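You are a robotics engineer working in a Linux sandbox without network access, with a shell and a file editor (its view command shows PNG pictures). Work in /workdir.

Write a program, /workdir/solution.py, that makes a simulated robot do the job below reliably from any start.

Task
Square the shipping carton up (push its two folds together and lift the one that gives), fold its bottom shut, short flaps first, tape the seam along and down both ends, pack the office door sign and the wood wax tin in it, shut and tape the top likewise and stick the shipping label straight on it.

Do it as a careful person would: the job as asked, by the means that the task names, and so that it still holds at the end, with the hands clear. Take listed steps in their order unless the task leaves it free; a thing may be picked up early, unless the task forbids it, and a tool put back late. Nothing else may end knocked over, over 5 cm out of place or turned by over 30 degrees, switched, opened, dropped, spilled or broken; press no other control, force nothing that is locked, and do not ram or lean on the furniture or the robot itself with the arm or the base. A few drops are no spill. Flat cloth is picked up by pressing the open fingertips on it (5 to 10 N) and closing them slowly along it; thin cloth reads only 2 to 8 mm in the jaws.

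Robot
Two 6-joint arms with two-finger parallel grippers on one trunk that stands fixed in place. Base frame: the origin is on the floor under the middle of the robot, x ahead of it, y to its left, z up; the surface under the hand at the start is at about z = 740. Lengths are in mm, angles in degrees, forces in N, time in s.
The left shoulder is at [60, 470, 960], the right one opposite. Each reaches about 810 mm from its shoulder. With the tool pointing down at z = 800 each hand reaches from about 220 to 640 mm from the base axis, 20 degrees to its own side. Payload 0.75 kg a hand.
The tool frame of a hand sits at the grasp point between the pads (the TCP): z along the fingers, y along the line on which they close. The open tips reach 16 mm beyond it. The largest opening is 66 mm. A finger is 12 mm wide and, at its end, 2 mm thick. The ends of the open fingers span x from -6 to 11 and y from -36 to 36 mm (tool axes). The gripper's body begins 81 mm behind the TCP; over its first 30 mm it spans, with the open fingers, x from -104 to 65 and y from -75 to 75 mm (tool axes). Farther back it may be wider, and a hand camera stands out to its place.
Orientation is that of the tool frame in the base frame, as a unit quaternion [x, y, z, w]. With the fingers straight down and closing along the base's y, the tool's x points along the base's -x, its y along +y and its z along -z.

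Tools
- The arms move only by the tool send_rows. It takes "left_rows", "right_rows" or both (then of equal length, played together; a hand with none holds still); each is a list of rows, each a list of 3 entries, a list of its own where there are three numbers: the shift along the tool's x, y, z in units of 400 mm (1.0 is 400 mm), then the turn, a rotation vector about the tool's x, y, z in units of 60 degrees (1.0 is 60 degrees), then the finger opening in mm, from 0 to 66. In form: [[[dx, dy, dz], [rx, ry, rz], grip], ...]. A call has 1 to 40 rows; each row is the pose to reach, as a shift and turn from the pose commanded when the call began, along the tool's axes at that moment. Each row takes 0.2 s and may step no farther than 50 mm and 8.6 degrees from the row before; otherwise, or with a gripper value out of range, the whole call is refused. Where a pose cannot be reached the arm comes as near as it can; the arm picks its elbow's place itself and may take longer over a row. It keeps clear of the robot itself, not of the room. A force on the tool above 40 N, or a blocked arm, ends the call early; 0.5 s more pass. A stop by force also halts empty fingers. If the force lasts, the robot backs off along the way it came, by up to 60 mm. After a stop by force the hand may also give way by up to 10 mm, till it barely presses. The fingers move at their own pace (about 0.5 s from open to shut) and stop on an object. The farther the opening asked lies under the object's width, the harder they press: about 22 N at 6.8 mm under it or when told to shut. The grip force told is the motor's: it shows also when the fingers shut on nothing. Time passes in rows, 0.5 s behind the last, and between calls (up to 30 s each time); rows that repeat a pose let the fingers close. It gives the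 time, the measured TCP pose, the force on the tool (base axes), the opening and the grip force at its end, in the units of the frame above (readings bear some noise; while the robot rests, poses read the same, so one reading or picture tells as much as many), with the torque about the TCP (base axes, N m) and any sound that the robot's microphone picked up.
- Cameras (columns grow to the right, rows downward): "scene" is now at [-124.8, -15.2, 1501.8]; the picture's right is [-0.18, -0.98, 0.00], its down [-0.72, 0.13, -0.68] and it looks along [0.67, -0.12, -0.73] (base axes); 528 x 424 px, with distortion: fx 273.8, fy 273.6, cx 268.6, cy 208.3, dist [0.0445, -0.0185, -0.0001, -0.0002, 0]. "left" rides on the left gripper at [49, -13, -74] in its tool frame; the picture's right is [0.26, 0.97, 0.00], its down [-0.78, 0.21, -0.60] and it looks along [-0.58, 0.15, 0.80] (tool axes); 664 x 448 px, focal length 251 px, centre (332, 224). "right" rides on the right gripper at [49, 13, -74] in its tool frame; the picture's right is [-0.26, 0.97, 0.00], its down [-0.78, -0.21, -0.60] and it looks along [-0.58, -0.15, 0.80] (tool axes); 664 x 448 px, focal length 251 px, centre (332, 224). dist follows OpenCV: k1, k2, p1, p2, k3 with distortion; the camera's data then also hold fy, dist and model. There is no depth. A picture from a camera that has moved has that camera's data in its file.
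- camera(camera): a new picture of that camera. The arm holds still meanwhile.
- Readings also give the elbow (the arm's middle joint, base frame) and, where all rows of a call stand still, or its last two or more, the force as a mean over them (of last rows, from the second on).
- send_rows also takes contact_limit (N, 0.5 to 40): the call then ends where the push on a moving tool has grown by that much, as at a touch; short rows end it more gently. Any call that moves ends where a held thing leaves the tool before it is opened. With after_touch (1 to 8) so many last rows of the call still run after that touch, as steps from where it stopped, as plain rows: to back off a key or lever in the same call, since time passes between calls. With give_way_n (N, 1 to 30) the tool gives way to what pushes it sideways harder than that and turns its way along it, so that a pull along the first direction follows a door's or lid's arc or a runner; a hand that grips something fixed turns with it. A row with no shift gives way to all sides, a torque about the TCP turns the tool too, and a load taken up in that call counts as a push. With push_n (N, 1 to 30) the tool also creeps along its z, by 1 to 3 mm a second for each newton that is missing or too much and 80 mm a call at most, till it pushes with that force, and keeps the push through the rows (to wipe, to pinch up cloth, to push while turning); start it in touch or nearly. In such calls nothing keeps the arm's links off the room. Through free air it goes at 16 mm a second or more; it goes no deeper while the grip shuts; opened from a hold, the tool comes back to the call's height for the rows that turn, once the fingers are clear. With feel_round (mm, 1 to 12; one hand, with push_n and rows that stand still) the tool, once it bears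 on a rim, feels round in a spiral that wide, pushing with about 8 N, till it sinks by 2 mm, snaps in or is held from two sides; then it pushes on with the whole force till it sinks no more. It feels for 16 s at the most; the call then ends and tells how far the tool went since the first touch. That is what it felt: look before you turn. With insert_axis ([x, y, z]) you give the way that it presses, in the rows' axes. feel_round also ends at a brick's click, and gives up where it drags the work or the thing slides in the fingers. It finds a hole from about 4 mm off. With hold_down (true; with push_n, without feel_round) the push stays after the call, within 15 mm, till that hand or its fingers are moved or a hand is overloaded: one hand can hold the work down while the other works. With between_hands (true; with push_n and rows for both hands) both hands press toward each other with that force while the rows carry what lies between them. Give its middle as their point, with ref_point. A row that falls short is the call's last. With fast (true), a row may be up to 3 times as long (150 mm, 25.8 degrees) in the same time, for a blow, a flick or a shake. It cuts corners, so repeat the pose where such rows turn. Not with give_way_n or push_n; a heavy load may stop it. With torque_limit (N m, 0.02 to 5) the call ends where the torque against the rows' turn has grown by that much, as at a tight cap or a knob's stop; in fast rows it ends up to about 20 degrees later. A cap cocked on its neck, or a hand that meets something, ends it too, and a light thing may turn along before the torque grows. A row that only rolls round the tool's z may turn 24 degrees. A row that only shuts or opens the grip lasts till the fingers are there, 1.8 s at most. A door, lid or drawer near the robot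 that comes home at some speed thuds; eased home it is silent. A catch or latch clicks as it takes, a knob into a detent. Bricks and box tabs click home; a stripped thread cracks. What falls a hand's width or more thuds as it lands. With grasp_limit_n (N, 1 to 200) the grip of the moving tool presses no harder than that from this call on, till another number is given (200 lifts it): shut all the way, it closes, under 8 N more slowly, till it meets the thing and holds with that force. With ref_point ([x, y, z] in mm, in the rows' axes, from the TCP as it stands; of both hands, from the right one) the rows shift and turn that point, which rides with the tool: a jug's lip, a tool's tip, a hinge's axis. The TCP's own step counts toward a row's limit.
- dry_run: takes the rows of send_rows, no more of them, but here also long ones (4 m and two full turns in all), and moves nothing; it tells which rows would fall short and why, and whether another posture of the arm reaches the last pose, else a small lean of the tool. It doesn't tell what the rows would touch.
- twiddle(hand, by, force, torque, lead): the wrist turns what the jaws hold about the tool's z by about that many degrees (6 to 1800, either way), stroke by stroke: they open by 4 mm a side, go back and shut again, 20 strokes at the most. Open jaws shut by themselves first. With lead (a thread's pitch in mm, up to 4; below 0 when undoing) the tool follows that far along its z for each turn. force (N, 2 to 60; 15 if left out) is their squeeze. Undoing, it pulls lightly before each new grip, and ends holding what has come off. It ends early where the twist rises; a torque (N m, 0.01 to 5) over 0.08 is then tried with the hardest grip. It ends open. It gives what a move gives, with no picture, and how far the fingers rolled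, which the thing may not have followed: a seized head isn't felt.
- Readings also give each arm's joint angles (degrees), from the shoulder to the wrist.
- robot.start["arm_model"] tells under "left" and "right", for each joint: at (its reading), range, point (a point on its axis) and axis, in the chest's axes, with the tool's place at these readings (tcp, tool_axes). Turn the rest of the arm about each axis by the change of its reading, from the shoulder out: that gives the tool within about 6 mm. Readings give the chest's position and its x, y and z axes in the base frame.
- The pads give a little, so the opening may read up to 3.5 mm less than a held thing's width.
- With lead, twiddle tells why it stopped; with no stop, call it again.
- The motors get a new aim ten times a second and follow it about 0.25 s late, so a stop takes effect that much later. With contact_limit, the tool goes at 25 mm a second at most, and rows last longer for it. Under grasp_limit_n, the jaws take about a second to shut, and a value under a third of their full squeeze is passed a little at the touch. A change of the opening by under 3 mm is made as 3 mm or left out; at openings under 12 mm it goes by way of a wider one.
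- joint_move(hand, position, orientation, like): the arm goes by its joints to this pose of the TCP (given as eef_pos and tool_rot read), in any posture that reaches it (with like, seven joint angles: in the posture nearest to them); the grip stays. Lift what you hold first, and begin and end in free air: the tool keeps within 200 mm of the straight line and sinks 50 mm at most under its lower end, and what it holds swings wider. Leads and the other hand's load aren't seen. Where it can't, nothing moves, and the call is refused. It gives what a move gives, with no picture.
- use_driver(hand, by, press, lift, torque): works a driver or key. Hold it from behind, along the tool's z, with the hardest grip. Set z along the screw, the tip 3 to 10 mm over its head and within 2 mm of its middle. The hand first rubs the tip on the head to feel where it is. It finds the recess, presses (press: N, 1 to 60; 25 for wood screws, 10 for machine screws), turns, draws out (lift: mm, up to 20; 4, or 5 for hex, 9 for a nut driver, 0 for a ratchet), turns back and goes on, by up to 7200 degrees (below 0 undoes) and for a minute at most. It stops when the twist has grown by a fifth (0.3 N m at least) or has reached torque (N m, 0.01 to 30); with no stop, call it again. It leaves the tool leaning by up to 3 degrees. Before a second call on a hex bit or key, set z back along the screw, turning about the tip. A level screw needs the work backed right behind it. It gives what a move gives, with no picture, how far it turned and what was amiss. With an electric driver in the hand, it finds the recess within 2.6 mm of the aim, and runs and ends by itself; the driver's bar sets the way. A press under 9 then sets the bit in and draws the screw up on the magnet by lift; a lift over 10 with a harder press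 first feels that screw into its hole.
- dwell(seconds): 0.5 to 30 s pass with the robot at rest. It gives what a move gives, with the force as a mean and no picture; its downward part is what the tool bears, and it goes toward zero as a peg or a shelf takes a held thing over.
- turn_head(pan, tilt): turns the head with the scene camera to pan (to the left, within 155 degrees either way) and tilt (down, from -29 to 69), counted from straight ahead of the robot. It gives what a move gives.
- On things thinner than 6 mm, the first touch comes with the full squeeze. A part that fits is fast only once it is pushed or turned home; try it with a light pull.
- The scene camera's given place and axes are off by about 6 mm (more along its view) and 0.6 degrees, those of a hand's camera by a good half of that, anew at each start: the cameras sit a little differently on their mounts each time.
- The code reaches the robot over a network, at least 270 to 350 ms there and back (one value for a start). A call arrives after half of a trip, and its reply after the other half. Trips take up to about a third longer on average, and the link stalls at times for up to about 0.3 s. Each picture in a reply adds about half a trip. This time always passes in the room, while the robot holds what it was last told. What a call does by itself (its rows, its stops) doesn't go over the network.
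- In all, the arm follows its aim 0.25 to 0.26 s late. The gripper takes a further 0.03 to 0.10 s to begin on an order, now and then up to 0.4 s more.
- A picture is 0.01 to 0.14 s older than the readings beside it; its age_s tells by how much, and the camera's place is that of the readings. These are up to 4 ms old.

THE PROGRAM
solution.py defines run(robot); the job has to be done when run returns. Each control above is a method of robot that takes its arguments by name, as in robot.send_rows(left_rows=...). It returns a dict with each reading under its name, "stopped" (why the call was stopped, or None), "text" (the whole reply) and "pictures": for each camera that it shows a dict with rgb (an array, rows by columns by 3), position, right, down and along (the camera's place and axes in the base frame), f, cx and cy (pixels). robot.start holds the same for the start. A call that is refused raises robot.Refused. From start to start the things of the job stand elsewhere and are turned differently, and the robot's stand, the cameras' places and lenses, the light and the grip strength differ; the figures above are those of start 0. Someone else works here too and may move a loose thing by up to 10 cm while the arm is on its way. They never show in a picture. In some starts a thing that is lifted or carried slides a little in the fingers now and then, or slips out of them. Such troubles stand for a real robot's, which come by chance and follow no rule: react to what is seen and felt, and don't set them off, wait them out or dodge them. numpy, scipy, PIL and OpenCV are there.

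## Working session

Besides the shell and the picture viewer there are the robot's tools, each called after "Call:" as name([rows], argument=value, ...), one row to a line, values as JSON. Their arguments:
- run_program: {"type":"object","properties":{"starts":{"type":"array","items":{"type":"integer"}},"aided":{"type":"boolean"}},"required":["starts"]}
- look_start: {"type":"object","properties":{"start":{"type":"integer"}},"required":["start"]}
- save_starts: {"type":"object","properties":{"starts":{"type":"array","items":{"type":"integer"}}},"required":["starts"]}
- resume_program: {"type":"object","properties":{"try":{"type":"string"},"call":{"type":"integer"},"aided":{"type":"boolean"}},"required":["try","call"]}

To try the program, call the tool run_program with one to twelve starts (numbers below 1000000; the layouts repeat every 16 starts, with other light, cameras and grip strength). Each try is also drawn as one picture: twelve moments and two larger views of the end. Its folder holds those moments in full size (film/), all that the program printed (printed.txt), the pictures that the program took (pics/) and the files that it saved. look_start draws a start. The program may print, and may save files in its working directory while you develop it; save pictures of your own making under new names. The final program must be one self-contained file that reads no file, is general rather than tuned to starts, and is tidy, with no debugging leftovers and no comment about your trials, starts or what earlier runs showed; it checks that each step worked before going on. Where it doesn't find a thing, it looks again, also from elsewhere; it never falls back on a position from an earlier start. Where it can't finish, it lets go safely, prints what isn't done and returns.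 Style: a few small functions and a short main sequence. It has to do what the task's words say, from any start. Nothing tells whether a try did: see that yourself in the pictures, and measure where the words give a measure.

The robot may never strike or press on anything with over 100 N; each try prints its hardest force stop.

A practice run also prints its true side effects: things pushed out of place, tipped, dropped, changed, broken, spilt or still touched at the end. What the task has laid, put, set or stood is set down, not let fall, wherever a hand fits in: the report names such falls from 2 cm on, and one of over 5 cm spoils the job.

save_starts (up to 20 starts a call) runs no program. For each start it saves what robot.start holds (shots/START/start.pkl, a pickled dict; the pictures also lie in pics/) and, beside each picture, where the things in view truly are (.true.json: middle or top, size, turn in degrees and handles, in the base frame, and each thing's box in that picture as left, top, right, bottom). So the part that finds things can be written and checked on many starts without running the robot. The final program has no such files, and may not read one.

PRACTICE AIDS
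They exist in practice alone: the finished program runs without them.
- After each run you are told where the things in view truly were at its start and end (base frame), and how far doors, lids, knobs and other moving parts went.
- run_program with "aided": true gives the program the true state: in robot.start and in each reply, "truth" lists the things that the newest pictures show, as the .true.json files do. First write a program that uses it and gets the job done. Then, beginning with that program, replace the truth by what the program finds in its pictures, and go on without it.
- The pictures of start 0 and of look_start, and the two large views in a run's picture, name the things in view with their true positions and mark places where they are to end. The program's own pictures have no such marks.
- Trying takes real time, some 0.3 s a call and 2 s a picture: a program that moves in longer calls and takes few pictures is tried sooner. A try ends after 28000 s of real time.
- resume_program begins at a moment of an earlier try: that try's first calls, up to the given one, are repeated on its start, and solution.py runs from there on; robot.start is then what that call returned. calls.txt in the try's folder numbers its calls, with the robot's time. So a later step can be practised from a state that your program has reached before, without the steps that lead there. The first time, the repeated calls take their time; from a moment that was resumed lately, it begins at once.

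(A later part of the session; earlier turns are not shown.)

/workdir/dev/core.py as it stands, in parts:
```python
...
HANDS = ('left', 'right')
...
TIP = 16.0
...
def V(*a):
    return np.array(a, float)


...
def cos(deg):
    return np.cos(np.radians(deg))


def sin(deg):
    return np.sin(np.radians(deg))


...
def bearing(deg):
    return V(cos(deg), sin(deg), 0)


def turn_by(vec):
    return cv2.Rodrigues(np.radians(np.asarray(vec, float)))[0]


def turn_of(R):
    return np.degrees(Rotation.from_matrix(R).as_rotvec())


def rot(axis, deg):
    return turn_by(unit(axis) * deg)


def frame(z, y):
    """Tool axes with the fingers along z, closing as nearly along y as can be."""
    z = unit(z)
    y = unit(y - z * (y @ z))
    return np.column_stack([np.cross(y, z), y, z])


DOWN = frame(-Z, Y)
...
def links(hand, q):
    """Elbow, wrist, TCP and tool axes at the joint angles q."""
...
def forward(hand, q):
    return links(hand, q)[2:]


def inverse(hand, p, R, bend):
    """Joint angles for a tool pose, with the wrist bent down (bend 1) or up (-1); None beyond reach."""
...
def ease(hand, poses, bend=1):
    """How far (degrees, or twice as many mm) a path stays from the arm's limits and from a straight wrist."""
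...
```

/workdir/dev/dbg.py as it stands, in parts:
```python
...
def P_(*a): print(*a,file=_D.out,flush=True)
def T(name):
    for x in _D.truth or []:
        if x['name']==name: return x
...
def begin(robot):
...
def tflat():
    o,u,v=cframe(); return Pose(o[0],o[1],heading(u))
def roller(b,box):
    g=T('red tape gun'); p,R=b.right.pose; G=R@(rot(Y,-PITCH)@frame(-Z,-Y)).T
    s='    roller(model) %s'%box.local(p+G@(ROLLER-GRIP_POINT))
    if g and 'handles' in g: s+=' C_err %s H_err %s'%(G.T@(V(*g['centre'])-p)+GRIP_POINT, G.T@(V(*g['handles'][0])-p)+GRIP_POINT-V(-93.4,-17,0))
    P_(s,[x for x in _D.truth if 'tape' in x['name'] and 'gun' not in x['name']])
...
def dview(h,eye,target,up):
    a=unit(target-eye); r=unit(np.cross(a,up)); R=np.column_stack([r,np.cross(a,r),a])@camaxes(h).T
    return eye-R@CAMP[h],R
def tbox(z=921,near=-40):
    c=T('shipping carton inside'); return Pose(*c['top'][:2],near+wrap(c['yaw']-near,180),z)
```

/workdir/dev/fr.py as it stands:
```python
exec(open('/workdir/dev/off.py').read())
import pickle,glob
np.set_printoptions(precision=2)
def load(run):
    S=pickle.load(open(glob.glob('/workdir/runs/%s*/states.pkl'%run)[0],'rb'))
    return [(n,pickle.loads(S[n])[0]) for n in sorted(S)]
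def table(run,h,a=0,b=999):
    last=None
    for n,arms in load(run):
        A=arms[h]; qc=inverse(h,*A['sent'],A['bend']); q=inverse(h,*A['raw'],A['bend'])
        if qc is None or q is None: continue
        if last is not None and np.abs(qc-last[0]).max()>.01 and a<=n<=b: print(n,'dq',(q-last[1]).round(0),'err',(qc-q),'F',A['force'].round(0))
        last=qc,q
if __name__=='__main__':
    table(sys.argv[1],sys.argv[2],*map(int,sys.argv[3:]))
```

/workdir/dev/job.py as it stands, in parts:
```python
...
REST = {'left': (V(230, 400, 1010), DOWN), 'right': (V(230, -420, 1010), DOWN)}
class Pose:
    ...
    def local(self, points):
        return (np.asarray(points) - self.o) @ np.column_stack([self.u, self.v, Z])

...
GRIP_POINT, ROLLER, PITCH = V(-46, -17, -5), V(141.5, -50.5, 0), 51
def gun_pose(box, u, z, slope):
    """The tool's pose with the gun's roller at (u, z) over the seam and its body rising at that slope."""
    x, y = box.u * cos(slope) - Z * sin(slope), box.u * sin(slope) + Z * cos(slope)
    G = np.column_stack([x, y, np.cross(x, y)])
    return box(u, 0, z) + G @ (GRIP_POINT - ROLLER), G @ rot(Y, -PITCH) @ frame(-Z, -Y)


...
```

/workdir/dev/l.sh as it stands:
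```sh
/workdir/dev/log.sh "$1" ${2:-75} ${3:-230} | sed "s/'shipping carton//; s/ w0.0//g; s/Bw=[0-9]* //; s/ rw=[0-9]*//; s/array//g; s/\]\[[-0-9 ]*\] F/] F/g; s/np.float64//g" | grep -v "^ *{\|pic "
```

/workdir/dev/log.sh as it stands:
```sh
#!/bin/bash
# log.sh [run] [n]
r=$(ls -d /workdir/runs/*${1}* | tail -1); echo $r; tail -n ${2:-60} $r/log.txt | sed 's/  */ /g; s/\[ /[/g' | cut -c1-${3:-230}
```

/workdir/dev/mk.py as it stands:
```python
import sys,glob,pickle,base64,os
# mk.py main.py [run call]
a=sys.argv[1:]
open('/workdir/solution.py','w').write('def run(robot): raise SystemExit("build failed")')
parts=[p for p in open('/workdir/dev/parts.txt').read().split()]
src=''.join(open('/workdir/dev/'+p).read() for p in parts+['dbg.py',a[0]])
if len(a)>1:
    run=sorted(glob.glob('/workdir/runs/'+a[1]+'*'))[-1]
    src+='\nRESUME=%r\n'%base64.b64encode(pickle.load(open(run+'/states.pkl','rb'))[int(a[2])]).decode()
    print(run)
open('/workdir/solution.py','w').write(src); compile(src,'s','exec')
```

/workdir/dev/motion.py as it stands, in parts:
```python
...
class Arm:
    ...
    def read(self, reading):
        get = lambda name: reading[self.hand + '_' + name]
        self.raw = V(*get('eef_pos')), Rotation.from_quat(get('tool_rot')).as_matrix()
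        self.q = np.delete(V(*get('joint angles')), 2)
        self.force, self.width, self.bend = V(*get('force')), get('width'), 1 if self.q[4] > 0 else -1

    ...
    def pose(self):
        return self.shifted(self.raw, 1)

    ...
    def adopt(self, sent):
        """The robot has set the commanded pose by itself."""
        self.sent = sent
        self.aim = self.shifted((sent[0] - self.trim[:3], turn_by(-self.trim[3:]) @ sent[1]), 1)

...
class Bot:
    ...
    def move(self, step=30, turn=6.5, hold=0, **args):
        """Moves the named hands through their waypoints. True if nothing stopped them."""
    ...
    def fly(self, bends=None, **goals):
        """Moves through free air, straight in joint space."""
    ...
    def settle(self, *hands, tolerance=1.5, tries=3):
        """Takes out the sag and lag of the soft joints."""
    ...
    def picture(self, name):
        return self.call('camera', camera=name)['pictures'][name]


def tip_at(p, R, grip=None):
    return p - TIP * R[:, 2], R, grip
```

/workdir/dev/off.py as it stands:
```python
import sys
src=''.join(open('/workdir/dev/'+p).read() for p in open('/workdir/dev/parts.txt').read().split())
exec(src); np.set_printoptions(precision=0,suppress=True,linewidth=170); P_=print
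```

Call:
run_program(starts=[9,12,1])

```text
start 9: the program ran to its end; ended at 160 s after 59 calls; force stops 0; side effects: none; picture: runs/041_start9/film.png
truly, at the start (base frame, mm): shipping carton middle [415.0, -100.0, 742.0], turned -73.0 degrees; office door sign middle [335.0, 72.0, 752.0], turned 10.0 degrees; shipping carton inside top [373.0, -113.0, 818.0], turned -73.0 degrees; wood wax tin middle [390.0, 204.0, 753.0], turned 66.0 degrees; shipping label middle [545.0, 128.0, 815.0], turned -69.0 degrees; shipping carton left bottom flap middle [324.0, -92.0, 748.0], turned to 0.0 degrees (shut 90.0, open 0.0); shipping carton front bottom flap middle [330.0, -126.0, 742.0], turned to 0.0 degrees (shut 90.0, open 0.0); shipping carton left wall middle [405.0, -67.0, 748.0], turned to 2.0 degrees (shut 90.0, open 0.0); shipping carton back bottom flap middle [374.0, -270.0, 751.0], turned to 0.0 degrees (shut 90.0, open 0.0); shipping carton back wall middle [459.0, -244.0, 751.0], turned to 178.0 degrees (shut 90.0, open 0.0); shipping carton left top flap middle [486.0, -42.0, 748.0], turned to 0.0 degrees (shut 90.0, open 0.0); shipping carton front top flap middle [500.0, -74.0, 742.0], turned to 0.0 degrees (shut 90.0, open 0.0); shipping carton back top flap middle [544.0, -218.0, 751.0], turned to 0.0 degrees (shut 90.0, open 0.0); label feeder middle [569.0, 138.0, 777.0], turned -69.0 degrees; red tape gun middle [476.0, -457.0, 769.0], turned 11.0 degrees
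truly, at the end (base frame, mm): shipping carton middle [415.0, -100.0, 742.0], turned -73.0 degrees; office door sign middle [335.0, 72.0, 752.0], turned 10.0 degrees; shipping carton inside top [373.0, -113.0, 818.0], turned -73.0 degrees; wood wax tin middle [390.0, 204.0, 753.0], turned 66.0 degrees; shipping label middle [545.0, 128.0, 815.0], turned -69.0 degrees; label feeder middle [569.0, 138.0, 777.0], turned -69.0 degrees; shipping carton front bottom flap middle [330.0, -126.0, 742.0], turned to 0.0 degrees (shut 90.0, open 0.0); shipping carton left bottom flap middle [324.0, -92.0, 748.0], turned to 0.0 degrees (shut 90.0, open 0.0); shipping carton back bottom flap middle [374.0, -270.0, 751.0], turned to 0.0 degrees (shut 90.0, open 0.0); shipping carton right bottom flap middle [388.0, -302.0, 744.0], turned to -0.0 degrees (shut 90.0, open 0.0); shipping carton left wall middle [405.0, -67.0, 748.0], turned to 2.0 degrees (shut 90.0, open 0.0); shipping carton back wall middle [459.0, -244.0, 751.0], turned to 178.0 degrees (shut 90.0, open 0.0); shipping carton left top flap middle [486.0, -42.0, 748.0], turned to 0.0 degrees (shut 90.0, open 0.0); shipping carton front top flap middle [500.0, -74.0, 742.0], turned to 0.0 degrees (shut 90.0, open 0.0); shipping carton back top flap middle [544.0, -218.0, 751.0], turned to 0.0 degrees (shut 90.0, open 0.0); red tape gun middle [476.0, -457.0, 769.0], turned 11.0 degrees
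truly, parts that move: shipping carton left bottom flap turns from 90 (shut) to 0 (open) degrees: 0 at the start, 0 to 0 on the way, 0 at the end; shipping carton front bottom flap turns from 90 (shut) to 0 (open) degrees: 0 at the start, 0 to 0 on the way, 0 at the end; shipping carton left wall turns from 90 (shut) to 0 (open) degrees: 2 at the start, 2 to 2 on the way, 2 at the end; shipping carton back bottom flap turns from 90 (shut) to 0 (open) degrees: 0 at the start, 0 to 0 on the way, 0 at the end; shipping carton back wall turns from 90 (shut) to 0 (open) degrees: 178 at the start, 178 to 178 on the way, 178 at the end; shipping carton left top flap turns from 90 (shut) to 0 (open) degrees: 0 at the start, 0 to 0 on the way, 0 at the end; shipping carton front top flap turns from 90 (shut) to 0 (open) degrees: 0 at the start, 0 to 0 on the way, 0 at the end; shipping carton back top flap turns from 90 (shut) to 0 (open) degrees: 0 at the start, 0 to 0 on the way, 0 at the end

start 12: the program ran to its end; ended at 159 s after 59 calls; force stops 0; side effects: none; picture: runs/041_start12/film.png
truly, at the start (base frame, mm): shipping carton middle [420.0, -105.0, 742.0], turned -90.0 degrees; office door sign middle [384.0, 41.0, 752.0], turned 176.0 degrees; shipping carton inside top [375.0, -105.0, 818.0], turned -90.0 degrees; wood wax tin middle [342.0, 157.0, 753.0], turned -52.0 degrees; shipping label middle [520.0, 160.0, 815.0], turned -90.0 degrees; shipping carton back wall middle [420.0, -255.0, 751.0], turned to 178.0 degrees (shut 90.0, open 0.0); shipping carton back bottom flap middle [331.0, -255.0, 751.0], turned to 0.0 degrees (shut 90.0, open 0.0); shipping carton back top flap middle [509.0, -255.0, 751.0], turned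 to 0.0 degrees (shut 90.0, open 0.0); shipping carton front bottom flap middle [331.0, -105.0, 742.0], turned to 0.0 degrees (shut 90.0, open 0.0); shipping carton left wall middle [420.0, -70.0, 748.0], turned to 2.0 degrees (shut 90.0, open 0.0); shipping carton front top flap middle [509.0, -105.0, 742.0], turned to 0.0 degrees (shut 90.0, open 0.0); shipping carton left bottom flap middle [335.0, -70.0, 748.0], turned to 0.0 degrees (shut 90.0, open 0.0); shipping carton left top flap middle [505.0, -70.0, 748.0], turned to 0.0 degrees (shut 90.0, open 0.0); label feeder middle [546.0, 160.0, 777.0], turned -90.0 degrees; red tape gun middle [439.0, -516.0, 769.0], turned 10.0 degrees; leaflet middle [779.0, -180.0, 873.0], turned -90.0 degrees
truly, at the end (base frame, mm): shipping carton middle [420.0, -105.0, 742.0], turned -90.0 degrees; office door sign middle [384.0, 41.0, 752.0], turned 176.0 degrees; shipping carton inside top [375.0, -105.0, 818.0], turned -90.0 degrees; wood wax tin middle [342.0, 157.0, 753.0], turned -52.0 degrees; shipping label middle [520.0, 160.0, 815.0], turned -90.0 degrees; label feeder middle [546.0, 160.0, 777.0], turned -90.0 degrees; shipping carton back bottom flap middle [331.0, -255.0, 751.0], turned to 0.0 degrees (shut 90.0, open 0.0); shipping carton front bottom flap middle [331.0, -105.0, 742.0], turned to 0.0 degrees (shut 90.0, open 0.0); shipping carton left bottom flap middle [335.0, -70.0, 748.0], turned to 0.0 degrees (shut 90.0, open 0.0); shipping carton back wall middle [420.0, -255.0, 751.0], turned to 178.0 degrees (shut 90.0, open 0.0); shipping carton left wall middle [420.0, -70.0, 748.0], turned to 2.0 degrees (shut 90.0, open 0.0); shipping carton back top flap middle [509.0, -255.0, 751.0], turned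 to 0.0 degrees (shut 90.0, open 0.0); shipping carton front top flap middle [509.0, -105.0, 742.0], turned to 0.0 degrees (shut 90.0, open 0.0); shipping carton left top flap middle [505.0, -70.0, 748.0], turned to 0.0 degrees (shut 90.0, open 0.0)
truly, parts that move: shipping carton back wall turns from 90 (shut) to 0 (open) degrees: 178 at the start, 178 to 178 on the way, 178 at the end; shipping carton back bottom flap turns from 90 (shut) to 0 (open) degrees: 0 at the start, 0 to 0 on the way, 0 at the end; shipping carton back top flap turns from 90 (shut) to 0 (open) degrees: 0 at the start, 0 to 0 on the way, 0 at the end; shipping carton front bottom flap turns from 90 (shut) to 0 (open) degrees: 0 at the start, 0 to 0 on the way, 0 at the end; shipping carton left wall turns from 90 (shut) to 0 (open) degrees: 2 at the start, 2 to 2 on the way, 2 at the end; shipping carton front top flap turns from 90 (shut) to 0 (open) degrees: 0 at the start, 0 to 0 on the way, 0 at the end; shipping carton left bottom flap turns from 90 (shut) to 0 (open) degrees: 0 at the start, 0 to 0 on the way, 0 at the end; shipping carton left top flap turns from 90 (shut) to 0 (open) degrees: 0 at the start, 0 to 0 on the way, 0 at the end

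start 1: the program ran to its end; ended at 161 s after 59 calls; force stops 0; side effects: none; picture: runs/041_start1/film.png
truly, at the start (base frame, mm): shipping carton middle [395.0, -139.0, 742.0], turned -87.0 degrees; office door sign middle [424.0, 276.0, 752.0], turned 91.0 degrees; shipping carton inside top [350.0, -141.0, 818.0], turned -87.0 degrees; wood wax tin middle [318.0, 128.0, 753.0], turned -137.0 degrees; shipping label middle [603.0, 140.0, 815.0], turned -100.0 degrees; shipping carton left bottom flap middle [308.0, -108.0, 748.0], turned to 0.0 degrees (shut 90.0, open 0.0); shipping carton front bottom flap middle [306.0, -143.0, 742.0], turned to 0.0 degrees (shut 90.0, open 0.0); shipping carton left wall middle [393.0, -104.0, 748.0], turned to 2.0 degrees (shut 90.0, open 0.0); shipping carton left top flap middle [478.0, -100.0, 748.0], turned to 0.0 degrees (shut 90.0, open 0.0); shipping carton back bottom flap middle [313.0, -293.0, 751.0], turned to 0.0 degrees (shut 90.0, open 0.0); label feeder middle [629.0, 136.0, 777.0], turned -100.0 degrees; shipping carton back wall middle [402.0, -289.0, 751.0], turned to 178.0 degrees (shut 90.0, open 0.0); shipping carton front top flap middle [483.0, -134.0, 742.0], turned to 0.0 degrees (shut 90.0, open 0.0); shipping carton back top flap middle [491.0, -284.0, 751.0], turned to 0.0 degrees (shut 90.0, open 0.0)
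truly, at the end (base frame, mm): shipping carton middle [395.0, -139.0, 742.0], turned -87.0 degrees; office door sign middle [424.0, 276.0, 752.0], turned 91.0 degrees; shipping carton inside top [350.0, -141.0, 818.0], turned -87.0 degrees; wood wax tin middle [318.0, 128.0, 753.0], turned -137.0 degrees; shipping label middle [603.0, 140.0, 815.0], turned -100.0 degrees; shipping carton front bottom flap middle [306.0, -143.0, 742.0], turned to 0.0 degrees (shut 90.0, open 0.0); shipping carton left bottom flap middle [308.0, -108.0, 748.0], turned to 0.0 degrees (shut 90.0, open 0.0); shipping carton back bottom flap middle [313.0, -293.0, 751.0], turned to 0.0 degrees (shut 90.0, open 0.0); label feeder middle [629.0, 136.0, 777.0], turned -100.0 degrees; shipping carton left wall middle [393.0, -104.0, 748.0], turned to 2.0 degrees (shut 90.0, open 0.0); shipping carton back wall middle [402.0, -289.0, 751.0], turned to 178.0 degrees (shut 90.0, open 0.0); shipping carton left top flap middle [478.0, -100.0, 748.0], turned to 0.0 degrees (shut 90.0, open 0.0); shipping carton front top flap middle [483.0, -134.0, 742.0], turned to 0.0 degrees (shut 90.0, open 0.0); shipping carton back top flap middle [491.0, -284.0, 751.0], turned to 0.0 degrees (shut 90.0, open 0.0); red tape gun middle [460.0, -479.0, 769.0], turned 17.0 degrees
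truly, parts that move: shipping carton left bottom flap turns from 90 (shut) to 0 (open) degrees: 0 at the start, 0 to 0 on the way, 0 at the end; shipping carton front bottom flap turns from 90 (shut) to 0 (open) degrees: 0 at the start, 0 to 0 on the way, 0 at the end; shipping carton left wall turns from 90 (shut) to 0 (open) degrees: 2 at the start, 2 to 2 on the way, 2 at the end; shipping carton left top flap turns from 90 (shut) to 0 (open) degrees: 0 at the start, 0 to 0 on the way, 0 at the end; shipping carton back bottom flap turns from 90 (shut) to 0 (open) degrees: 0 at the start, 0 to 0 on the way, 0 at the end; shipping carton back wall turns from 90 (shut) to 0 (open) degrees: 178 at the start, 178 to 178 on the way, 178 at the end; shipping carton front top flap turns from 90 (shut) to 0 (open) degrees: 0 at the start, 0 to 0 on the way, 0 at the end; shipping carton back top flap turns from 90 (shut) to 0 (open) degrees: 0 at the start, 0 to 0 on the way, 0 at the end
```

```bash
cd /workdir; cat > dev/fr2.py <<'EOF'
exec(open('/workdir/dev/off.py').read())
import pickle
np.set_printoptions(precision=2)
def jac(h,q):
    p,R=forward(h,q); J=[]
    for e in np.eye(6)*.01:
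        p2,R2=forward(h,q+e); J.append(np.r_[(p2-p)/1000,np.radians(turn_of(R2@R.T))]/np.radians(.01))
    return np.array(J).T
def levers(h,q):
    # torque per newton hanging at elbow, wrist, tcp
    out=[]
    for k in range(3):
        out.append([(links(h,q+e)[k][2]-links(h,q)[k][2])/1000/np.radians(.01) for e in np.eye(6)*.01])
    return np.array(out)
for s in (9,12,1):
  D=pickle.load(open('/workdir/runs/041_start%d/fr.pkl'%s,'rb'))
  for h in HANDS:
    d0=[d[h] for w,d in D if w==0]; d1=[d[h] for w,d in D if w==1]
    dq=np.array([x[2]-x[0] for x in d0]); err=np.array([x[1]-x[2] for x in d0]); creep=np.array([y[2]-x[2] for x,y in zip(d0,d1)])
    tau=np.array([-jac(h,x[2]).T@np.r_[x[3],x[4]] for x in d0]); Lv=np.array([levers(h,x[2]) for x in d0])
    print(s,h,'creep',np.abs(creep).mean(0))
    for i in range(6):
        m=np.abs(dq[:,i])>1.5; A=np.c_[np.sign(dq[m,i]),Lv[m,1 if i<3 else 2,i] if i not in(0,5) else np.zeros(m.sum()),np.ones(m.sum())]
        c=np.linalg.lstsq(A,err[m,i],rcond=None)[0]; t=np.linalg.lstsq(A,tau[m,i],rcond=None)[0]
        print('   j%d n%d err'%(i,m.sum()),c,'sd %.2f (raw %.2f)'%((A@c-err[m,i]).std(),err[m,i].std()),'tau',t,'sd %.2f'%(A@t-tau[m,i]).std(),'kp %.2f'%(t[0]/c[0]), 'corr %.2f'%np.corrcoef(A@c-err[m,i],A@t-tau[m,i])[0,1]) if h=='right' or s==9 else 0
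EOF
python3 dev/fr2.py
```

```text
9 left creep [0.03 0.07 0.1  0.05 0.11 0.06]
   j0 n21 err [0.28 0.   0.18] sd 0.18 (raw 0.33) tau [ 0.19  0.   -0.07] sd 0.23 kp 0.67 corr 0.23
   j1 n18 err [0.41 1.38 0.39] sd 0.20 (raw 0.37) tau [0.14 2.02 0.68] sd 0.35 kp 0.34 corr -0.38
   j2 n24 err [0.38 0.9  0.18] sd 0.18 (raw 0.41) tau [ 0.98 -4.23 -1.22] sd 0.31 kp 2.61 corr -0.23
   j3 n22 err [ 0.2  -0.58 -0.45] sd 0.44 (raw 0.47) tau [ 0.02 -0.7   0.02] sd 0.16 kp 0.09 corr 0.27
   j4 n22 err [0.16 2.5  0.07] sd 0.28 (raw 0.37) tau [-0.35  1.99 -0.06] sd 0.43 kp -2.23 corr 0.59
   j5 n23 err [0.29 0.   0.38] sd 0.48 (raw 0.56) tau [0.04 0.   0.01] sd 0.03 kp 0.15 corr 0.14
9 right creep [0.04 0.06 0.07 0.06 0.06 0.08]
   j0 n25 err [0.17 0.   0.14] sd 0.25 (raw 0.30) tau [0.03 0.   0.1 ] sd 0.27 kp 0.15 corr 0.05
   j1 n24 err [0.41 0.95 0.4 ] sd 0.22 (raw 0.44) tau [-0.06  0.57  0.11] sd 0.20 kp -0.15 corr 0.03
   j2 n21 err [ 0.36  1.35 -0.02] sd 0.25 (raw 0.44) tau [0.91 4.64 1.12] sd 0.35 kp 2.55 corr -0.22
   j3 n24 err [ 0.31 -3.59 -0.63] sd 0.55 (raw 0.63) tau [ 0.06  0.04 -0.02] sd 0.13 kp 0.19 corr 0.40
   j4 n23 err [-0.07  1.07  0.17] sd 0.22 (raw 0.23) tau [-0.36  2.   -0.09] sd 0.47 kp 5.17 corr -0.11
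   j5 n22 err [0.41 0.   0.36] sd 0.63 (raw 0.75) tau [ 0.05  0.   -0.  ] sd 0.03 kp 0.11 corr 0.20
12 left creep [0.04 0.06 0.1  0.09 0.1  0.12]
12 right creep [0.03 0.06 0.09 0.07 0.08 0.11]
   j0 n25 err [ 0.22  0.   -0.05] sd 0.43 (raw 0.48) tau [0.01 0.   0.15] sd 0.29 kp 0.06 corr 0.10
   j1 n24 err [0.42 2.42 0.84] sd 0.32 (raw 0.48) tau [0.   1.25 0.3 ] sd 0.14 kp 0.01 corr 0.12
   j2 n21 err [0.38 8.06 1.86] sd 0.35 (raw 0.55) tau [0.79 5.   1.37] sd 0.28 kp 2.11 corr -0.20
   j3 n24 err [ 0.38 -5.57 -0.13] sd 0.61 (raw 0.75) tau [0.03 0.75 0.04] sd 0.14 kp 0.08 corr 0.39
   j4 n24 err [0.04 0.39 0.14] sd 0.26 (raw 0.26) tau [-0.34  1.06 -0.09] sd 0.43 kp -9.57 corr -0.02
   j5 n23 err [0.37 0.   0.02] sd 0.80 (raw 0.89) tau [0.04 0.   0.  ] sd 0.02 kp 0.12 corr -0.18
1 left creep [0.04 0.05 0.08 0.08 0.1  0.09]
1 right creep [0.04 0.07 0.1  0.07 0.08 0.09]
   j0 n25 err [0.12 0.   0.24] sd 0.25 (raw 0.28) tau [0.09 0.   0.05] sd 0.31 kp 0.71 corr -0.16
   j1 n23 err [0.49 1.61 0.52] sd 0.33 (raw 0.54) tau [0.01 1.42 0.36] sd 0.22 kp 0.02 corr 0.34
   j2 n21 err [0.5  3.26 0.59] sd 0.30 (raw 0.59) tau [ 0.99 -0.38 -0.16] sd 0.24 kp 1.97 corr -0.10
   j3 n24 err [ 0.35 -3.88 -0.71] sd 0.49 (raw 0.60) tau [0.03 0.32 0.  ] sd 0.14 kp 0.08 corr 0.47
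   j4 n23 err [-0.01  0.66  0.12] sd 0.27 (raw 0.27) tau [-0.34  0.31 -0.03] sd 0.47 kp 35.65 corr -0.15
   j5 n22 err [0.32 0.   0.42] sd 0.58 (raw 0.67) tau [0.03 0.   0.01] sd 0.03 kp 0.10 corr -0.33
```

```bash
cd /workdir; cat > dev/m3.py <<'EOF'
def run(robot):
    b=begin(robot); rng=np.random.default_rng(2); data=[]; flat=tflat()
    b.fly(left=(*REST['left'],0),right=(*REST['right'],0))
    for h in HANDS:
      a=b.arms[h]
      for k in range(5):
        while 1:
            p=flat(rng.uniform(-90,100) if h=='left' else rng.uniform(-50,220),rng.uniform(-90,90),10); R=turn_by(rng.uniform(-1,1,3)*V(40,40,80))@DOWN
            if ease(h,[tip_at(p,R),tip_at(p+Z*80,R),tip_at(p-Z*30,R)])>12: break
        b.fly(**{h:tip_at(p+Z*70,R)}); rec=[]; side=bearing(rng.uniform(0,360))
        for d in (Z*25,-Z*6,-Z*14,-Z*14+side*12,-Z*14-side*12,-Z*20,-Z*8):
            ok=b.move(**{h:tip_at(p+d,R)},step=10,hold=1)
            rec.append((inverse(h,*a.sent,1),inverse(h,*a.raw,1),a.force,V(*b.reply[h+'_ft_torque'])))
            if not ok: rec.pop(); break
        data.append((h,rec)); b.move(**{h:tip_at(p+Z*80,R)})
      b.fly(**{h:(*REST[h],0)})
    _pk.dump(data,open('fr.pkl','wb'))
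EOF
python3 dev/mk.py m3.py
```

```text
(no output)
```

Call:
run_program(starts=[9,12], aided=true)

```text
start 9: the program ran to its end; ended at 192 s after 96 calls; force stops 0; side effects: none; picture: runs/042_start9/film.png
truly, at the start (base frame, mm): shipping carton middle [415.0, -100.0, 742.0], turned -73.0 degrees; office door sign middle [335.0, 72.0, 752.0], turned 10.0 degrees; shipping carton inside top [373.0, -113.0, 818.0], turned -73.0 degrees; wood wax tin middle [390.0, 204.0, 753.0], turned 66.0 degrees; shipping label middle [545.0, 128.0, 815.0], turned -69.0 degrees; shipping carton left bottom flap middle [324.0, -92.0, 748.0], turned to 0.0 degrees (shut 90.0, open 0.0); shipping carton front bottom flap middle [330.0, -126.0, 742.0], turned to 0.0 degrees (shut 90.0, open 0.0); shipping carton left wall middle [405.0, -67.0, 748.0], turned to 2.0 degrees (shut 90.0, open 0.0); shipping carton back bottom flap middle [374.0, -270.0, 751.0], turned to 0.0 degrees (shut 90.0, open 0.0); shipping carton back wall middle [459.0, -244.0, 751.0], turned to 178.0 degrees (shut 90.0, open 0.0); shipping carton left top flap middle [486.0, -42.0, 748.0], turned to 0.0 degrees (shut 90.0, open 0.0); shipping carton front top flap middle [500.0, -74.0, 742.0], turned to 0.0 degrees (shut 90.0, open 0.0); shipping carton back top flap middle [544.0, -218.0, 751.0], turned to 0.0 degrees (shut 90.0, open 0.0); label feeder middle [569.0, 138.0, 777.0], turned -69.0 degrees; red tape gun middle [476.0, -457.0, 769.0], turned 11.0 degrees
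truly, at the end (base frame, mm): shipping carton middle [427.0, -98.0, 742.0], turned -70.0 degrees; office door sign middle [335.0, 72.0, 752.0], turned 10.0 degrees; shipping carton inside top [385.0, -113.0, 819.0], turned -70.0 degrees; wood wax tin middle [390.0, 204.0, 753.0], turned 66.0 degrees; shipping label middle [545.0, 128.0, 815.0], turned -69.0 degrees; shipping carton back bottom flap middle [394.0, -269.0, 751.0], turned to 0.0 degrees (shut 90.0, open 0.0); red tape gun middle [476.0, -457.0, 769.0], turned 11.0 degrees; shipping carton back wall middle [478.0, -239.0, 751.0], turned to 178.0 degrees (shut 90.0, open 0.0); shipping carton front bottom flap middle [344.0, -128.0, 742.0], turned to -0.0 degrees (shut 90.0, open 0.0); shipping carton left bottom flap middle [336.0, -93.0, 748.0], turned to 0.4 degrees (shut 90.0, open 0.0)
truly, parts that move: shipping carton left bottom flap turns from 90 (shut) to 0 (open) degrees: 0 at the start, 0 to 0.6 on the way, 0.4 at the end; shipping carton front bottom flap turns from 90 (shut) to 0 (open) degrees: 0 at the start, -0.1 to 0.1 on the way, -0 at the end; shipping carton left wall turns from 90 (shut) to 0 (open) degrees: 2 at the start, 2 to 2 on the way, 2 at the end; shipping carton back bottom flap turns from 90 (shut) to 0 (open) degrees: 0 at the start, 0 to 0 on the way, 0 at the end; shipping carton back wall turns from 90 (shut) to 0 (open) degrees: 178 at the start, 178 to 178 on the way, 178 at the end; shipping carton left top flap turns from 90 (shut) to 0 (open) degrees: 0 at the start, 0 to 0.3 on the way, 0.2 at the end; shipping carton front top flap turns from 90 (shut) to 0 (open) degrees: 0 at the start, 0 to 0.1 on the way, 0.1 at the end; shipping carton back top flap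 turns from 90 (shut) to 0 (open) degrees: 0 at the start, 0 to 0.5 on the way, 0.3 at the end

start 12: the program ran to its end; ended at 170 s after 87 calls; force stops 2, the hardest at 42 N; side effects: none; picture: runs/042_start12/film.png
truly, at the start (base frame, mm): shipping carton middle [420.0, -105.0, 742.0], turned -90.0 degrees; office door sign middle [384.0, 41.0, 752.0], turned 176.0 degrees; shipping carton inside top [375.0, -105.0, 818.0], turned -90.0 degrees; wood wax tin middle [342.0, 157.0, 753.0], turned -52.0 degrees; shipping label middle [520.0, 160.0, 815.0], turned -90.0 degrees; shipping carton back wall middle [420.0, -255.0, 751.0], turned to 178.0 degrees (shut 90.0, open 0.0); shipping carton back bottom flap middle [331.0, -255.0, 751.0], turned to 0.0 degrees (shut 90.0, open 0.0); shipping carton back top flap middle [509.0, -255.0, 751.0], turned to 0.0 degrees (shut 90.0, open 0.0); shipping carton front bottom flap middle [331.0, -105.0, 742.0], turned to 0.0 degrees (shut 90.0, open 0.0); shipping carton left wall middle [420.0, -70.0, 748.0], turned to 2.0 degrees (shut 90.0, open 0.0); shipping carton front top flap middle [509.0, -105.0, 742.0], turned to 0.0 degrees (shut 90.0, open 0.0); shipping carton left bottom flap middle [335.0, -70.0, 748.0], turned to 0.0 degrees (shut 90.0, open 0.0); shipping carton left top flap middle [505.0, -70.0, 748.0], turned to 0.0 degrees (shut 90.0, open 0.0); label feeder middle [546.0, 160.0, 777.0], turned -90.0 degrees; red tape gun middle [439.0, -516.0, 769.0], turned 10.0 degrees; leaflet middle [779.0, -180.0, 873.0], turned -90.0 degrees
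truly, at the end (base frame, mm): shipping carton middle [439.0, -102.0, 742.0], turned -91.0 degrees; office door sign middle [387.0, 45.0, 752.0], turned 176.0 degrees; shipping carton inside top [394.0, -102.0, 818.0], turned -91.0 degrees; wood wax tin middle [342.0, 157.0, 753.0], turned -52.0 degrees; shipping label middle [520.0, 160.0, 815.0], turned -90.0 degrees; shipping carton back bottom flap middle [349.0, -251.0, 751.0], turned to 0.4 degrees (shut 90.0, open 0.0); red tape gun middle [448.0, -520.0, 769.0], turned 8.0 degrees; shipping carton back wall middle [438.0, -252.0, 751.0], turned to 178.0 degrees (shut 90.0, open 0.0); shipping carton back top flap middle [526.0, -253.0, 751.0], turned to 0.0 degrees (shut 90.0, open 0.0); shipping carton front bottom flap middle [350.0, -102.0, 742.0], turned to 0.1 degrees (shut 90.0, open 0.0)
truly, parts that move: shipping carton back wall turns from 90 (shut) to 0 (open) degrees: 178 at the start, 178 to 178 on the way, 178 at the end; shipping carton back bottom flap turns from 90 (shut) to 0 (open) degrees: 0 at the start, 0 to 0.4 on the way, 0.4 at the end; shipping carton back top flap turns from 90 (shut) to 0 (open) degrees: 0 at the start, 0 to 0 on the way, 0 at the end; shipping carton front bottom flap turns from 90 (shut) to 0 (open) degrees: 0 at the start, 0 to 0.2 on the way, 0.1 at the end; shipping carton left wall turns from 90 (shut) to 0 (open) degrees: 2 at the start, 2 to 2 on the way, 2 at the end; shipping carton front top flap turns from 90 (shut) to 0 (open) degrees: 0 at the start, 0 to 0.3 on the way, 0.3 at the end; shipping carton left bottom flap turns from 90 (shut) to 0 (open) degrees: 0 at the start, 0 to 0.5 on the way, 0.3 at the end; shipping carton left top flap turns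 from 90 (shut) to 0 (open) degrees: 0 at the start, 0 to 0 on the way, -0 at the end
```

```bash
cd /workdir; cat > dev/fr3.py <<'EOF'
exec(open('/workdir/dev/fr2.py').read().split('for s in')[0])
for s in (9,12):
  D=pickle.load(open('/workdir/runs/042_start%d/fr.pkl'%s,'rb'))
  for h in HANDS:
    E=[];Tq=[];S=[]
    for hh,rec in D:
        if hh!=h: continue
        e=np.array([r[0]-r[1] for r in rec]); t=np.array([-jac(h,r[1]).T@np.r_[r[2],r[3]] for r in rec])
        E.append(e-e.mean(0)); Tq.append(t-t.mean(0))
        if s==9 and h=='right' and len(E)<3:
            for r,a,c in zip(rec,e,t): print('    ',a,c,r[2].round(0))
    E=np.vstack(E);Tq=np.vstack(Tq)
    print(s,h,'kp',(E*Tq).sum(0)/(E*E).sum(0),'inv',(Tq*Tq).sum(0)/(E*Tq).sum(0),'sdE',E.std(0))
EOF
python3 dev/fr3.py
```

```text
9 left kp [0.97 2.73 3.24 0.7  2.27 0.07] inv [2.22 8.86 3.74 1.32 3.04 0.21] sdE [0.39 0.45 0.59 0.3  0.4  0.31]
     [ 0.08  0.16  0.3  -0.05 -0.47 -0.7 ] [-0.12  0.25 -0.54  0.07 -0.5  -0.03] [-2. -1.  1.]
     [ 0.04  0.91 -0.   -0.32 -0.67 -0.77] [-0.03  3.56  0.34 -0.21 -1.15 -0.03] [-5. -3.  9.]
     [ 0.08  1.52  0.27 -0.62 -1.18 -0.77] [ 0.63  5.97  0.95 -0.35 -1.54 -0.07] [-6. -6. 14.]
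     [ 1.08  1.    1.23 -0.88 -0.73 -0.35] [ 1.92  7.57  3.59 -0.79 -0.11 -0.11] [ 0. -4. 15.]
     [-0.93  1.37  0.21 -1.62 -0.96  0.46] [-1.11  6.22  0.82 -0.7  -2.01 -0.04] [-9. -3. 15.]
     [ 0.21  1.43  1.32 -1.41 -1.6  -0.29] [ 0.32  9.22  3.48 -1.19 -1.25 -0.11] [-4. -3. 19.]
     [ 0.03  0.13  1.47 -1.73 -0.39  0.5 ] [-0.06  5.13  3.87 -1.11  0.59  0.02] [4. 3. 8.]
     [-0.32  0.46  0.09 -0.71 -0.36  0.05] [-0.12  1.    0.53 -0.2  -0.28 -0.03] [0. 0. 2.]
     [-0.33  0.66 -0.03 -0.82 -0.58 -0.14] [-0.96  1.91  0.04 -0.15 -1.13 -0.05] [-3.  0.  6.]
     [-0.3   1.42  0.13 -0.9  -1.14 -0.55] [-0.26  4.85  0.77 -0.36 -1.75 -0.09] [-4. -2. 14.]
     [-0.71  0.96  1.08 -1.57 -1.04 -0.27] [-0.13  4.5   3.17 -1.08 -0.99 -0.08] [3. 2. 9.]
     [ 0.13  1.29  0.16 -1.19 -1.21  0.3 ] [-0.86  4.87  0.48 -0.32 -2.01 -0.06] [-6. -2. 14.]
     [-0.48  1.31  1.65 -1.69 -1.19 -0.51] [ 0.    6.76  5.06 -1.67 -1.14 -0.11] [ 5.  4. 13.]
     [-0.49  0.2   1.13 -1.35 -0.8   0.24] [-0.06  3.16  2.51 -0.83 -0.52 -0.03] [3. 2. 6.]
9 right kp [1.19 3.47 2.82 0.83 2.24 0.06] inv [1.87 5.51 3.15 1.13 3.01 0.22] sdE [0.46 0.54 0.53 0.4  0.39 0.35]
12 left kp [0.94 2.97 2.82 0.5  1.47 0.04] inv [1.7  5.81 4.15 0.94 2.76 0.37] sdE [0.48 0.5  0.41 0.36 0.34 0.32]
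12 right kp [1.19 4.28 3.28 0.9  2.09 0.15] inv [1.43 5.14 3.87 1.02 2.65 0.2 ] sdE [0.48 0.68 0.48 0.38 0.62 0.31]
```

```bash
cd /workdir; cat > dev/fr4.py <<'EOF'
exec(open('/workdir/dev/fr2.py').read().split('for s in')[0])
exec(open('/workdir/dev/fr.py').read().split('np.set_printoptions(precision=2)')[1].split('def table')[0]); import glob
h='right'; last=None
for n,arms in load('039'):
    A=arms[h]; qc=inverse(h,*A['sent'],1); q=inverse(h,*A['raw'],1)
    if last is not None and np.abs(qc-last).max()>.01 and 204<n<217:
        p,R=A['raw']; G=R@(rot(Y,-PITCH)@frame(-Z,-Y)).T; r=G@(ROLLER-GRIP_POINT)/1000; c=G@(V(35,0,0)-GRIP_POINT)/1000
        W=-5*Z; F=A['force']-W; tau=-jac(h,q).T@np.r_[F+W,np.cross(r,F)+np.cross(c,W)]
        print(n,'err',qc-q,'tau',tau,A['force'].round())
    last=qc
EOF
python3 dev/fr4.py; grep -v "^ *!" runs/042_start9/log.txt | sed -n '44,52p' | cut -c1-90
```

```text
205 err [ 0.2  -0.77 -1.16 -1.31 -0.03 -0.59] tau [ 1.49 -2.18 -2.65 -1.33 -1.75  0.24] [ 1. -6. -4.]
206 err [ 0.33 -0.79 -1.15 -1.33  0.26 -0.55] tau [ 1.82 -2.31 -2.44 -1.23 -1.63  0.22] [ 2. -5. -5.]
207 err [-0.24 -1.25  0.56  0.48 -0.45  1.36] tau [-1.13  1.54  1.28  1.53  0.49  0.35] [-1.  3.  4.]
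208 err [-0.37 -0.04  0.29  2.22 -0.4   2.45] tau [-1.07  3.71  2.42  3.26  0.05  0.82] [-1.  4.  9.]
210 err [-0.82 -0.98  0.47  2.24 -0.74  2.83] tau [-1.78  4.12  3.58  2.9   0.86  0.45] [-2.  5.  9.]
211 err [-0.96 -0.28  0.8   3.09 -0.8   1.79] tau [-1.13  6.2   4.8   3.15  0.35  0.6 ] [-2.  2. 14.]
212 err [-1.15  0.62  1.44  3.68 -0.57  1.41] tau [-1.86  9.17  8.    2.82  1.84  0.17] [-3.  3. 19.]
213 err [-0.65  1.81  1.95  3.74  0.55  1.13] tau [-1.11 13.9  12.33  2.33  3.61 -0.14] [-2.  1. 27.]
215 err [1.   1.67 0.15 3.42 0.37 3.39] tau [ 1.6   9.1   6.25  3.85 -0.18  0.94] [ 2. -3. 18.]
216 err [ 0.24 -0.67 -1.69 -0.34 -0.03 -0.76] tau [ 1.42 -3.35 -3.95 -0.48 -2.57  0.42] [ 1. -6. -7.]
#44 89s L[460  -1 765] e[10  1 16][-1 -1  0] F[-4  8 12] w0.0  Bw=178 C[428, -115, 742] y-
#45 91s L[460  -1 765] e[  7 -11  21][-2 -2 -1] F[ 2  0 13] w0.0  Bw=178 C[428, -116, 742]
#46 92s L[458   1 765] e[ 5 -8 10][-2 -1  0] F[ 3 -5  4] w0.0  Bw=178 C[426, -114, 742] y-
#47 94s L[451  13 827] e[ -2   3 -16][1 1 0] F[-1  1 -2] w0.0  Bw=178 C[424, -107, 742] y-
#48 98s L[ 232  398 1010] e[ 2 -2  0][-1  0  0] F[ 2 -1  1] w0.0  Bw=178 C[424, -107, 742]
#49 102s R[ 520 -180  833] e[-2 -2  0][0 1 0] F[-3 -1  1] w0.0  Bw=178 C[424, -107, 742] y
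#50 104s R[ 523 -178  792] e[1 0 3][0 0 0] F[-2 -1  1] w0.0  Bw=178 C[424, -107, 742] y-72
#51 106s R[ 523 -177  766] e[1 2 9][ 1  0 -1] F[-5 -3  9] w0.0  Bw=178 C[424, -106, 742] y
#52 107s R[ 525 -174  766] e[ 3  4 17][1 0 0] F[-6 -6 14] w0.0  Bw=178 C[427, -104, 742] y
```

```bash
cd /workdir; cat > dev/fr5.py <<'EOF'
exec(open('/workdir/dev/fr2.py').read().split('for s in')[0])
exec(open('/workdir/dev/fr.py').read().split('np.set_printoptions(precision=2)')[1].split('def table')[0]); import glob,re
h='right'; D=[]; KP=V(1.5,4.5,3.5,1,2.5,.2)
for run,lo,hi in (('032',176,179),('035',182,201),('037',183,199),('039',205,207),('040',206,224)):
    S=dict(load(run))
    for l in open(glob.glob('/workdir/runs/%s*/log.txt'%run)[0]):
        m=re.match(r'#(\d+) \d+s R.*G\[(-?\d+), (-?\d+), (-?\d+)\] y(-?\d+) t(\d+)',l)
        if m and lo<=int(m[1])<=hi:
            A=S[int(m[1])][h]; q=inverse(h,*A['raw'],1); e=inverse(h,*A['sent'],1)-q
            p,R=A['raw']; G=R@(rot(Y,-PITCH)@frame(-Z,-Y)).T; c=G@(V(35,0,0)-GRIP_POINT)/1000; W=-5*Z
            D.append((q,e,V(*map(float,m.groups()[1:4])),-jac(h,q).T@np.r_[W,np.cross(c,W)],run,m[1]))
off=A['offsets']; print(len(D),off)
def fit(name,f,n,w):
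    def res(x):
        r=[]
        for q,e,c,tw,*_ in D:
            p,R=forward(h,q+off+f(x[3:],e,tw)); r.append(p+R@x[:3]-c)
        return np.r_[np.ravel(r),x[3:]*w]
    o=least_squares(res,np.zeros(3+n)); r=o.fun[:3*len(D)].reshape(-1,3); print(name,'rms',r.std(0),'max',np.abs(r).max(),o.x)
fit('none',lambda x,e,t:0*e,1,1)
fit('offs',lambda x,e,t:x,6,.5)
fit('weight',lambda x,e,t:x*t,6,.5)
fit('err',lambda x,e,t:x*e,6,1)
fit('sign',lambda x,e,t:x*np.tanh(t*3),6,.5)
fit('offs+err',lambda x,e,t:x[:6]+x[6:]*e,12,.7)
fit('offs+w',lambda x,e,t:x[:6]+x[6:]*t,12,.7)
EOF
python3 dev/fr5.py
```

```text
44 [-0.8   0.43 -1.    1.46  1.9  -1.63]
none rms [1.44 2.5  1.48] max 6.769249511672797 [ 34.5  -19.62  31.48   0.  ]
offs rms [0.76 0.71 0.69] max 2.197073744542024 [ 31.33 -23.57  32.68   0.07  -0.27   0.2    0.43   1.15  -0.  ]
weight rms [1.05 1.25 0.68] max 2.6767906573038545 [ 37.32 -20.11  33.09   0.     0.1    0.05   0.94   0.15  -6.38]
err rms [0.99 1.68 1.42] max 6.581636072596666 [ 37.01 -20.15  32.66  -0.01   0.1    0.11   0.57  -0.11  -1.14]
sign rms [0.86 1.05 0.72] max 3.104780280325258 [ 36.27 -21.    33.13   0.     0.43  -0.26   0.84   0.18  -4.79]
offs+err rms [0.72 0.7  0.65] max 2.2014238825901344 [ 32.   -23.36  33.18   0.1   -0.37   0.19   0.4    1.04   0.    -0.03  -0.01  -0.02  -0.05  -0.22  -0.27]
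offs+w rms [0.66 0.65 0.59] max 2.1041139793324746 [ 31.19 -23.27  34.78   0.11  -1.35  -0.53   0.27   1.16  -0.    -0.    -0.29  -0.42  -0.77   0.02  -1.35]
```

```bash
cd /workdir; cat >> dev/core.py <<'EOF'


STIFFNESS = V(1.5, 4.5, 3.5, 1.0, 2.5, 0.2)


def loaded(hand, p, R, *loads):
    """The pose to command so that the soft arm stands at (p, R) while it exerts these (force, point) loads."""
    q = inverse(hand, p, R, 1)
    if q is None:
        return p, R
    torque = np.zeros(6)
    for k, nudge in enumerate(np.eye(6) * .1):
        p2, R2 = forward(hand, q + nudge)
        torque[k] = sum(force @ (p2 + R2 @ R.T @ (point - p) - point) for force, point in loads) / np.radians(100)
    return forward(hand, q + torque / STIFFNESS)
EOF
cat > dev/m2.py <<'EOF'
def run(robot):
    global GRIP_POINT
    b=begin(robot); b.picture('scene'); box=tbox(); P_(box.o,box.yaw); L=b.left; R=b.right
    R.offsets=R.offsets+V(.07,-.27,.2,.43,1.15,0); R.trim[:]=0; R.adopt(R.sent)
    GRIP_POINT=-(rot(Y,-PITCH)@frame(-Z,-Y))@V(31.33,-23.57,32.68); P_(GRIP_POINT)
    def at(u,z,s,fu=0,fz=0,v=0):
        p,Q=gun_pose(box,u,z,s); r=box(u,0,z); p2,Q2=loaded('right',p,Q,(box.u*fu+Z*fz,r),(Z*5,p+(r-p)*.42))
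        return p2+box.v*v,Q2
    def go(*st,**k):
        b.move(right=[at(*s) for s in st],**{'step':6,'turn':3,**k}); roller(b,box)
    F=9
    go((155,-50,130),step=20,turn=6); b.picture('scene')
    go((122,-50,130,-F),hold=1)
    go((122,0,122,-F))
    go((120,12,112,-F*.7,-F*.3),(100,12,95,-2,-F))
    go((40,12,80,0,-F))
    b.move(left=[(L.aim[0]+Z*40,),(L.aim[0]+Z*60-box.u*40+box.v*100,),],step=20); b.picture('scene'); box=tbox(); P_(box.o,box.yaw)
    Q=frame(-Z*cos(45)+bearing(-100)*sin(45),-bearing(-10))
    b.fly(left=tip_at(box(0,62,50),Q,0)); b.move(left=tip_at(box(0,54,14),Q)); b.settle('left',tolerance=3,tries=1)
    b.move(left=loaded('left',*tip_at(box(0,54,-3),Q)[:2],(-Z*14,box(0,54,0))),step=6)
    P_('left tip',box.local(L.pose[0]+TIP*L.pose[1][:,2]))
    go((-40,12,70,0,-F)); go((-105,12,50,0,-F))
    go((-120,8,35,0,-F*.7),(-126,-4,25,2,-2))
    go((-122,-6,20,F)); go((-122,-55,15,F))
    go((-160,-55,15),(-160,60,35),(0,100,60),(100,150,90),step=20,turn=6); b.picture('scene')
    b.move(left=(L.aim[0]+Z*70,)); b.fly(right=(V(400,-450,1100),R.aim[1]))
    b.fly(left=(*dview('left',box(-270,0,130),box(-110,0,-10),Z),66)); b.picture('left')
    b.fly(left=(V(330,200,1100),DOWN)); b.fly(left=(V(380,-30,1080),rot(Y,-35)@rot(Z,-50)@DOWN)); b.picture('left')
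EOF
python3 dev/mk.py m2.py 035 181; cat > dev/t.sh <<'EOF'
/workdir/dev/l.sh $1 ${2:-75} | sed 's/ G\[.*//; s/ H_err.*//; s/ Bbf=90//; s/ t90//; s/ Btf=[-0-9]*//; s/(model)//' | awk '/^ roller/{printf "%s\n",$0;next}{printf "\n%s",$0}' | grep -v '^$'
EOF
chmod +x dev/t.sh
```

```text
/workdir/runs/035_start9
```

Call:
resume_program(try="035_start9", call=181, aided=true)

```text
start 9: the program crashed; ended at 386 s after 10 calls; force stops 0; side effects: order gun is still touched; picture: runs/043_start9/film.png
truly, at the start (base frame, mm): shipping carton middle [415.0, -100.0, 742.0], turned -73.0 degrees; office door sign middle [335.0, 72.0, 752.0], turned 10.0 degrees; shipping carton inside top [373.0, -113.0, 818.0], turned -73.0 degrees; wood wax tin middle [390.0, 204.0, 753.0], turned 66.0 degrees; shipping label middle [545.0, 128.0, 815.0], turned -69.0 degrees; shipping carton left bottom flap middle [324.0, -92.0, 748.0], turned to 0.0 degrees (shut 90.0, open 0.0); shipping carton front bottom flap middle [330.0, -126.0, 742.0], turned to 0.0 degrees (shut 90.0, open 0.0); shipping carton left wall middle [405.0, -67.0, 748.0], turned to 2.0 degrees (shut 90.0, open 0.0); shipping carton back bottom flap middle [374.0, -270.0, 751.0], turned to 0.0 degrees (shut 90.0, open 0.0); shipping carton back wall middle [459.0, -244.0, 751.0], turned to 178.0 degrees (shut 90.0, open 0.0); shipping carton left top flap middle [486.0, -42.0, 748.0], turned to 0.0 degrees (shut 90.0, open 0.0); shipping carton front top flap middle [500.0, -74.0, 742.0], turned to 0.0 degrees (shut 90.0, open 0.0); shipping carton back top flap middle [544.0, -218.0, 751.0], turned to 0.0 degrees (shut 90.0, open 0.0); label feeder middle [569.0, 138.0,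 777.0], turned -69.0 degrees; red tape gun middle [476.0, -457.0, 769.0], turned 11.0 degrees
truly, at the end (base frame, mm): shipping carton middle [392.0, 101.0, 866.0], turned 136.0 degrees; office door sign middle [333.0, 308.0, 752.0], turned 0.0 degrees; shipping carton inside top [338.0, 46.0, 911.0], turned 136.0 degrees; wood wax tin middle [440.0, 142.0, 753.0], turned 62.0 degrees; shipping label middle [545.0, 128.0, 815.0], turned -69.0 degrees; shipping carton right bottom flap middle [282.0, 99.0, 914.0], turned to 88.8 degrees (shut 90.0, open 0.0); shipping carton front bottom flap middle [371.0, 79.0, 940.0], turned to 52.4 degrees (shut 90.0, open 0.0); shipping carton back bottom flap middle [301.0, 17.0, 941.0], turned to 51.9 degrees (shut 90.0, open 0.0); red tape gun middle [386.0, -115.0, 1049.0], turned -58.0 degrees; shipping carton right wall middle [256.0, 126.0, 866.0], turned to 87.5 degrees (shut 90.0, open 0.0); shipping carton left bottom flap middle [390.0, -2.0, 910.0], turned to 94.5 degrees (shut 90.0, open 0.0); shipping carton back wall middle [280.0, -5.0, 867.0], turned to 92.5 degrees (shut 90.0, open 0.0); shipping carton right top flap middle [256.0, 126.0, 782.0], turned to -0.0 degrees (shut 90.0, open 0.0); shipping carton back top flap middle [279.0, -6.0, 778.0], turned to -2.4 degrees (shut 90.0, open 0.0); label feeder middle [569.0, 138.0, 777.0], turned -69.0 degrees
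truly, parts that move: shipping carton left bottom flap turns from 90 (shut) to 0 (open) degrees: 0 at the start, 0 to 94.8 on the way, 94.5 at the end; shipping carton front bottom flap turns from 90 (shut) to 0 (open) degrees: 0 at the start, 0 to 86.3 on the way, 52.4 at the end; shipping carton left wall turns from 90 (shut) to 0 (open) degrees: 2 at the start, 2 to 2 on the way, 2 at the end; shipping carton back bottom flap turns from 90 (shut) to 0 (open) degrees: 0 at the start, 0 to 88.3 on the way, 51.9 at the end; shipping carton back wall turns from 90 (shut) to 0 (open) degrees: 178 at the start, 89.2 to 178 on the way, 92.5 at the end; shipping carton left top flap turns from 90 (shut) to 0 (open) degrees: 0 at the start, 0 to 0 on the way, 0 at the end; shipping carton front top flap turns from 90 (shut) to 0 (open) degrees: 0 at the start, 0 to 0 on the way, 0 at the end; shipping carton back top flap turns from 90 (shut) to 0 (open) degrees: 0 at the start, -2.4 to 2.8 on the way, -2.4 at the end
Traceback (most recent call last):
  File "solution.py", line 663, in run
    b.fly(left=tip_at(box(0,62,50),Q,0)); b.move(left=tip_at(box(0,54,14),Q)); b.settle('left',tolerance=3,tries=1)
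    ~~~~~^^^^^^^^^^^^^^^^^^^^^^^^^^^^^^^
  File "solution.py", line 273, in fly
    raise Trouble('an arm was stopped on its way')
<run_path>.Trouble: an arm was stopped on its way
```

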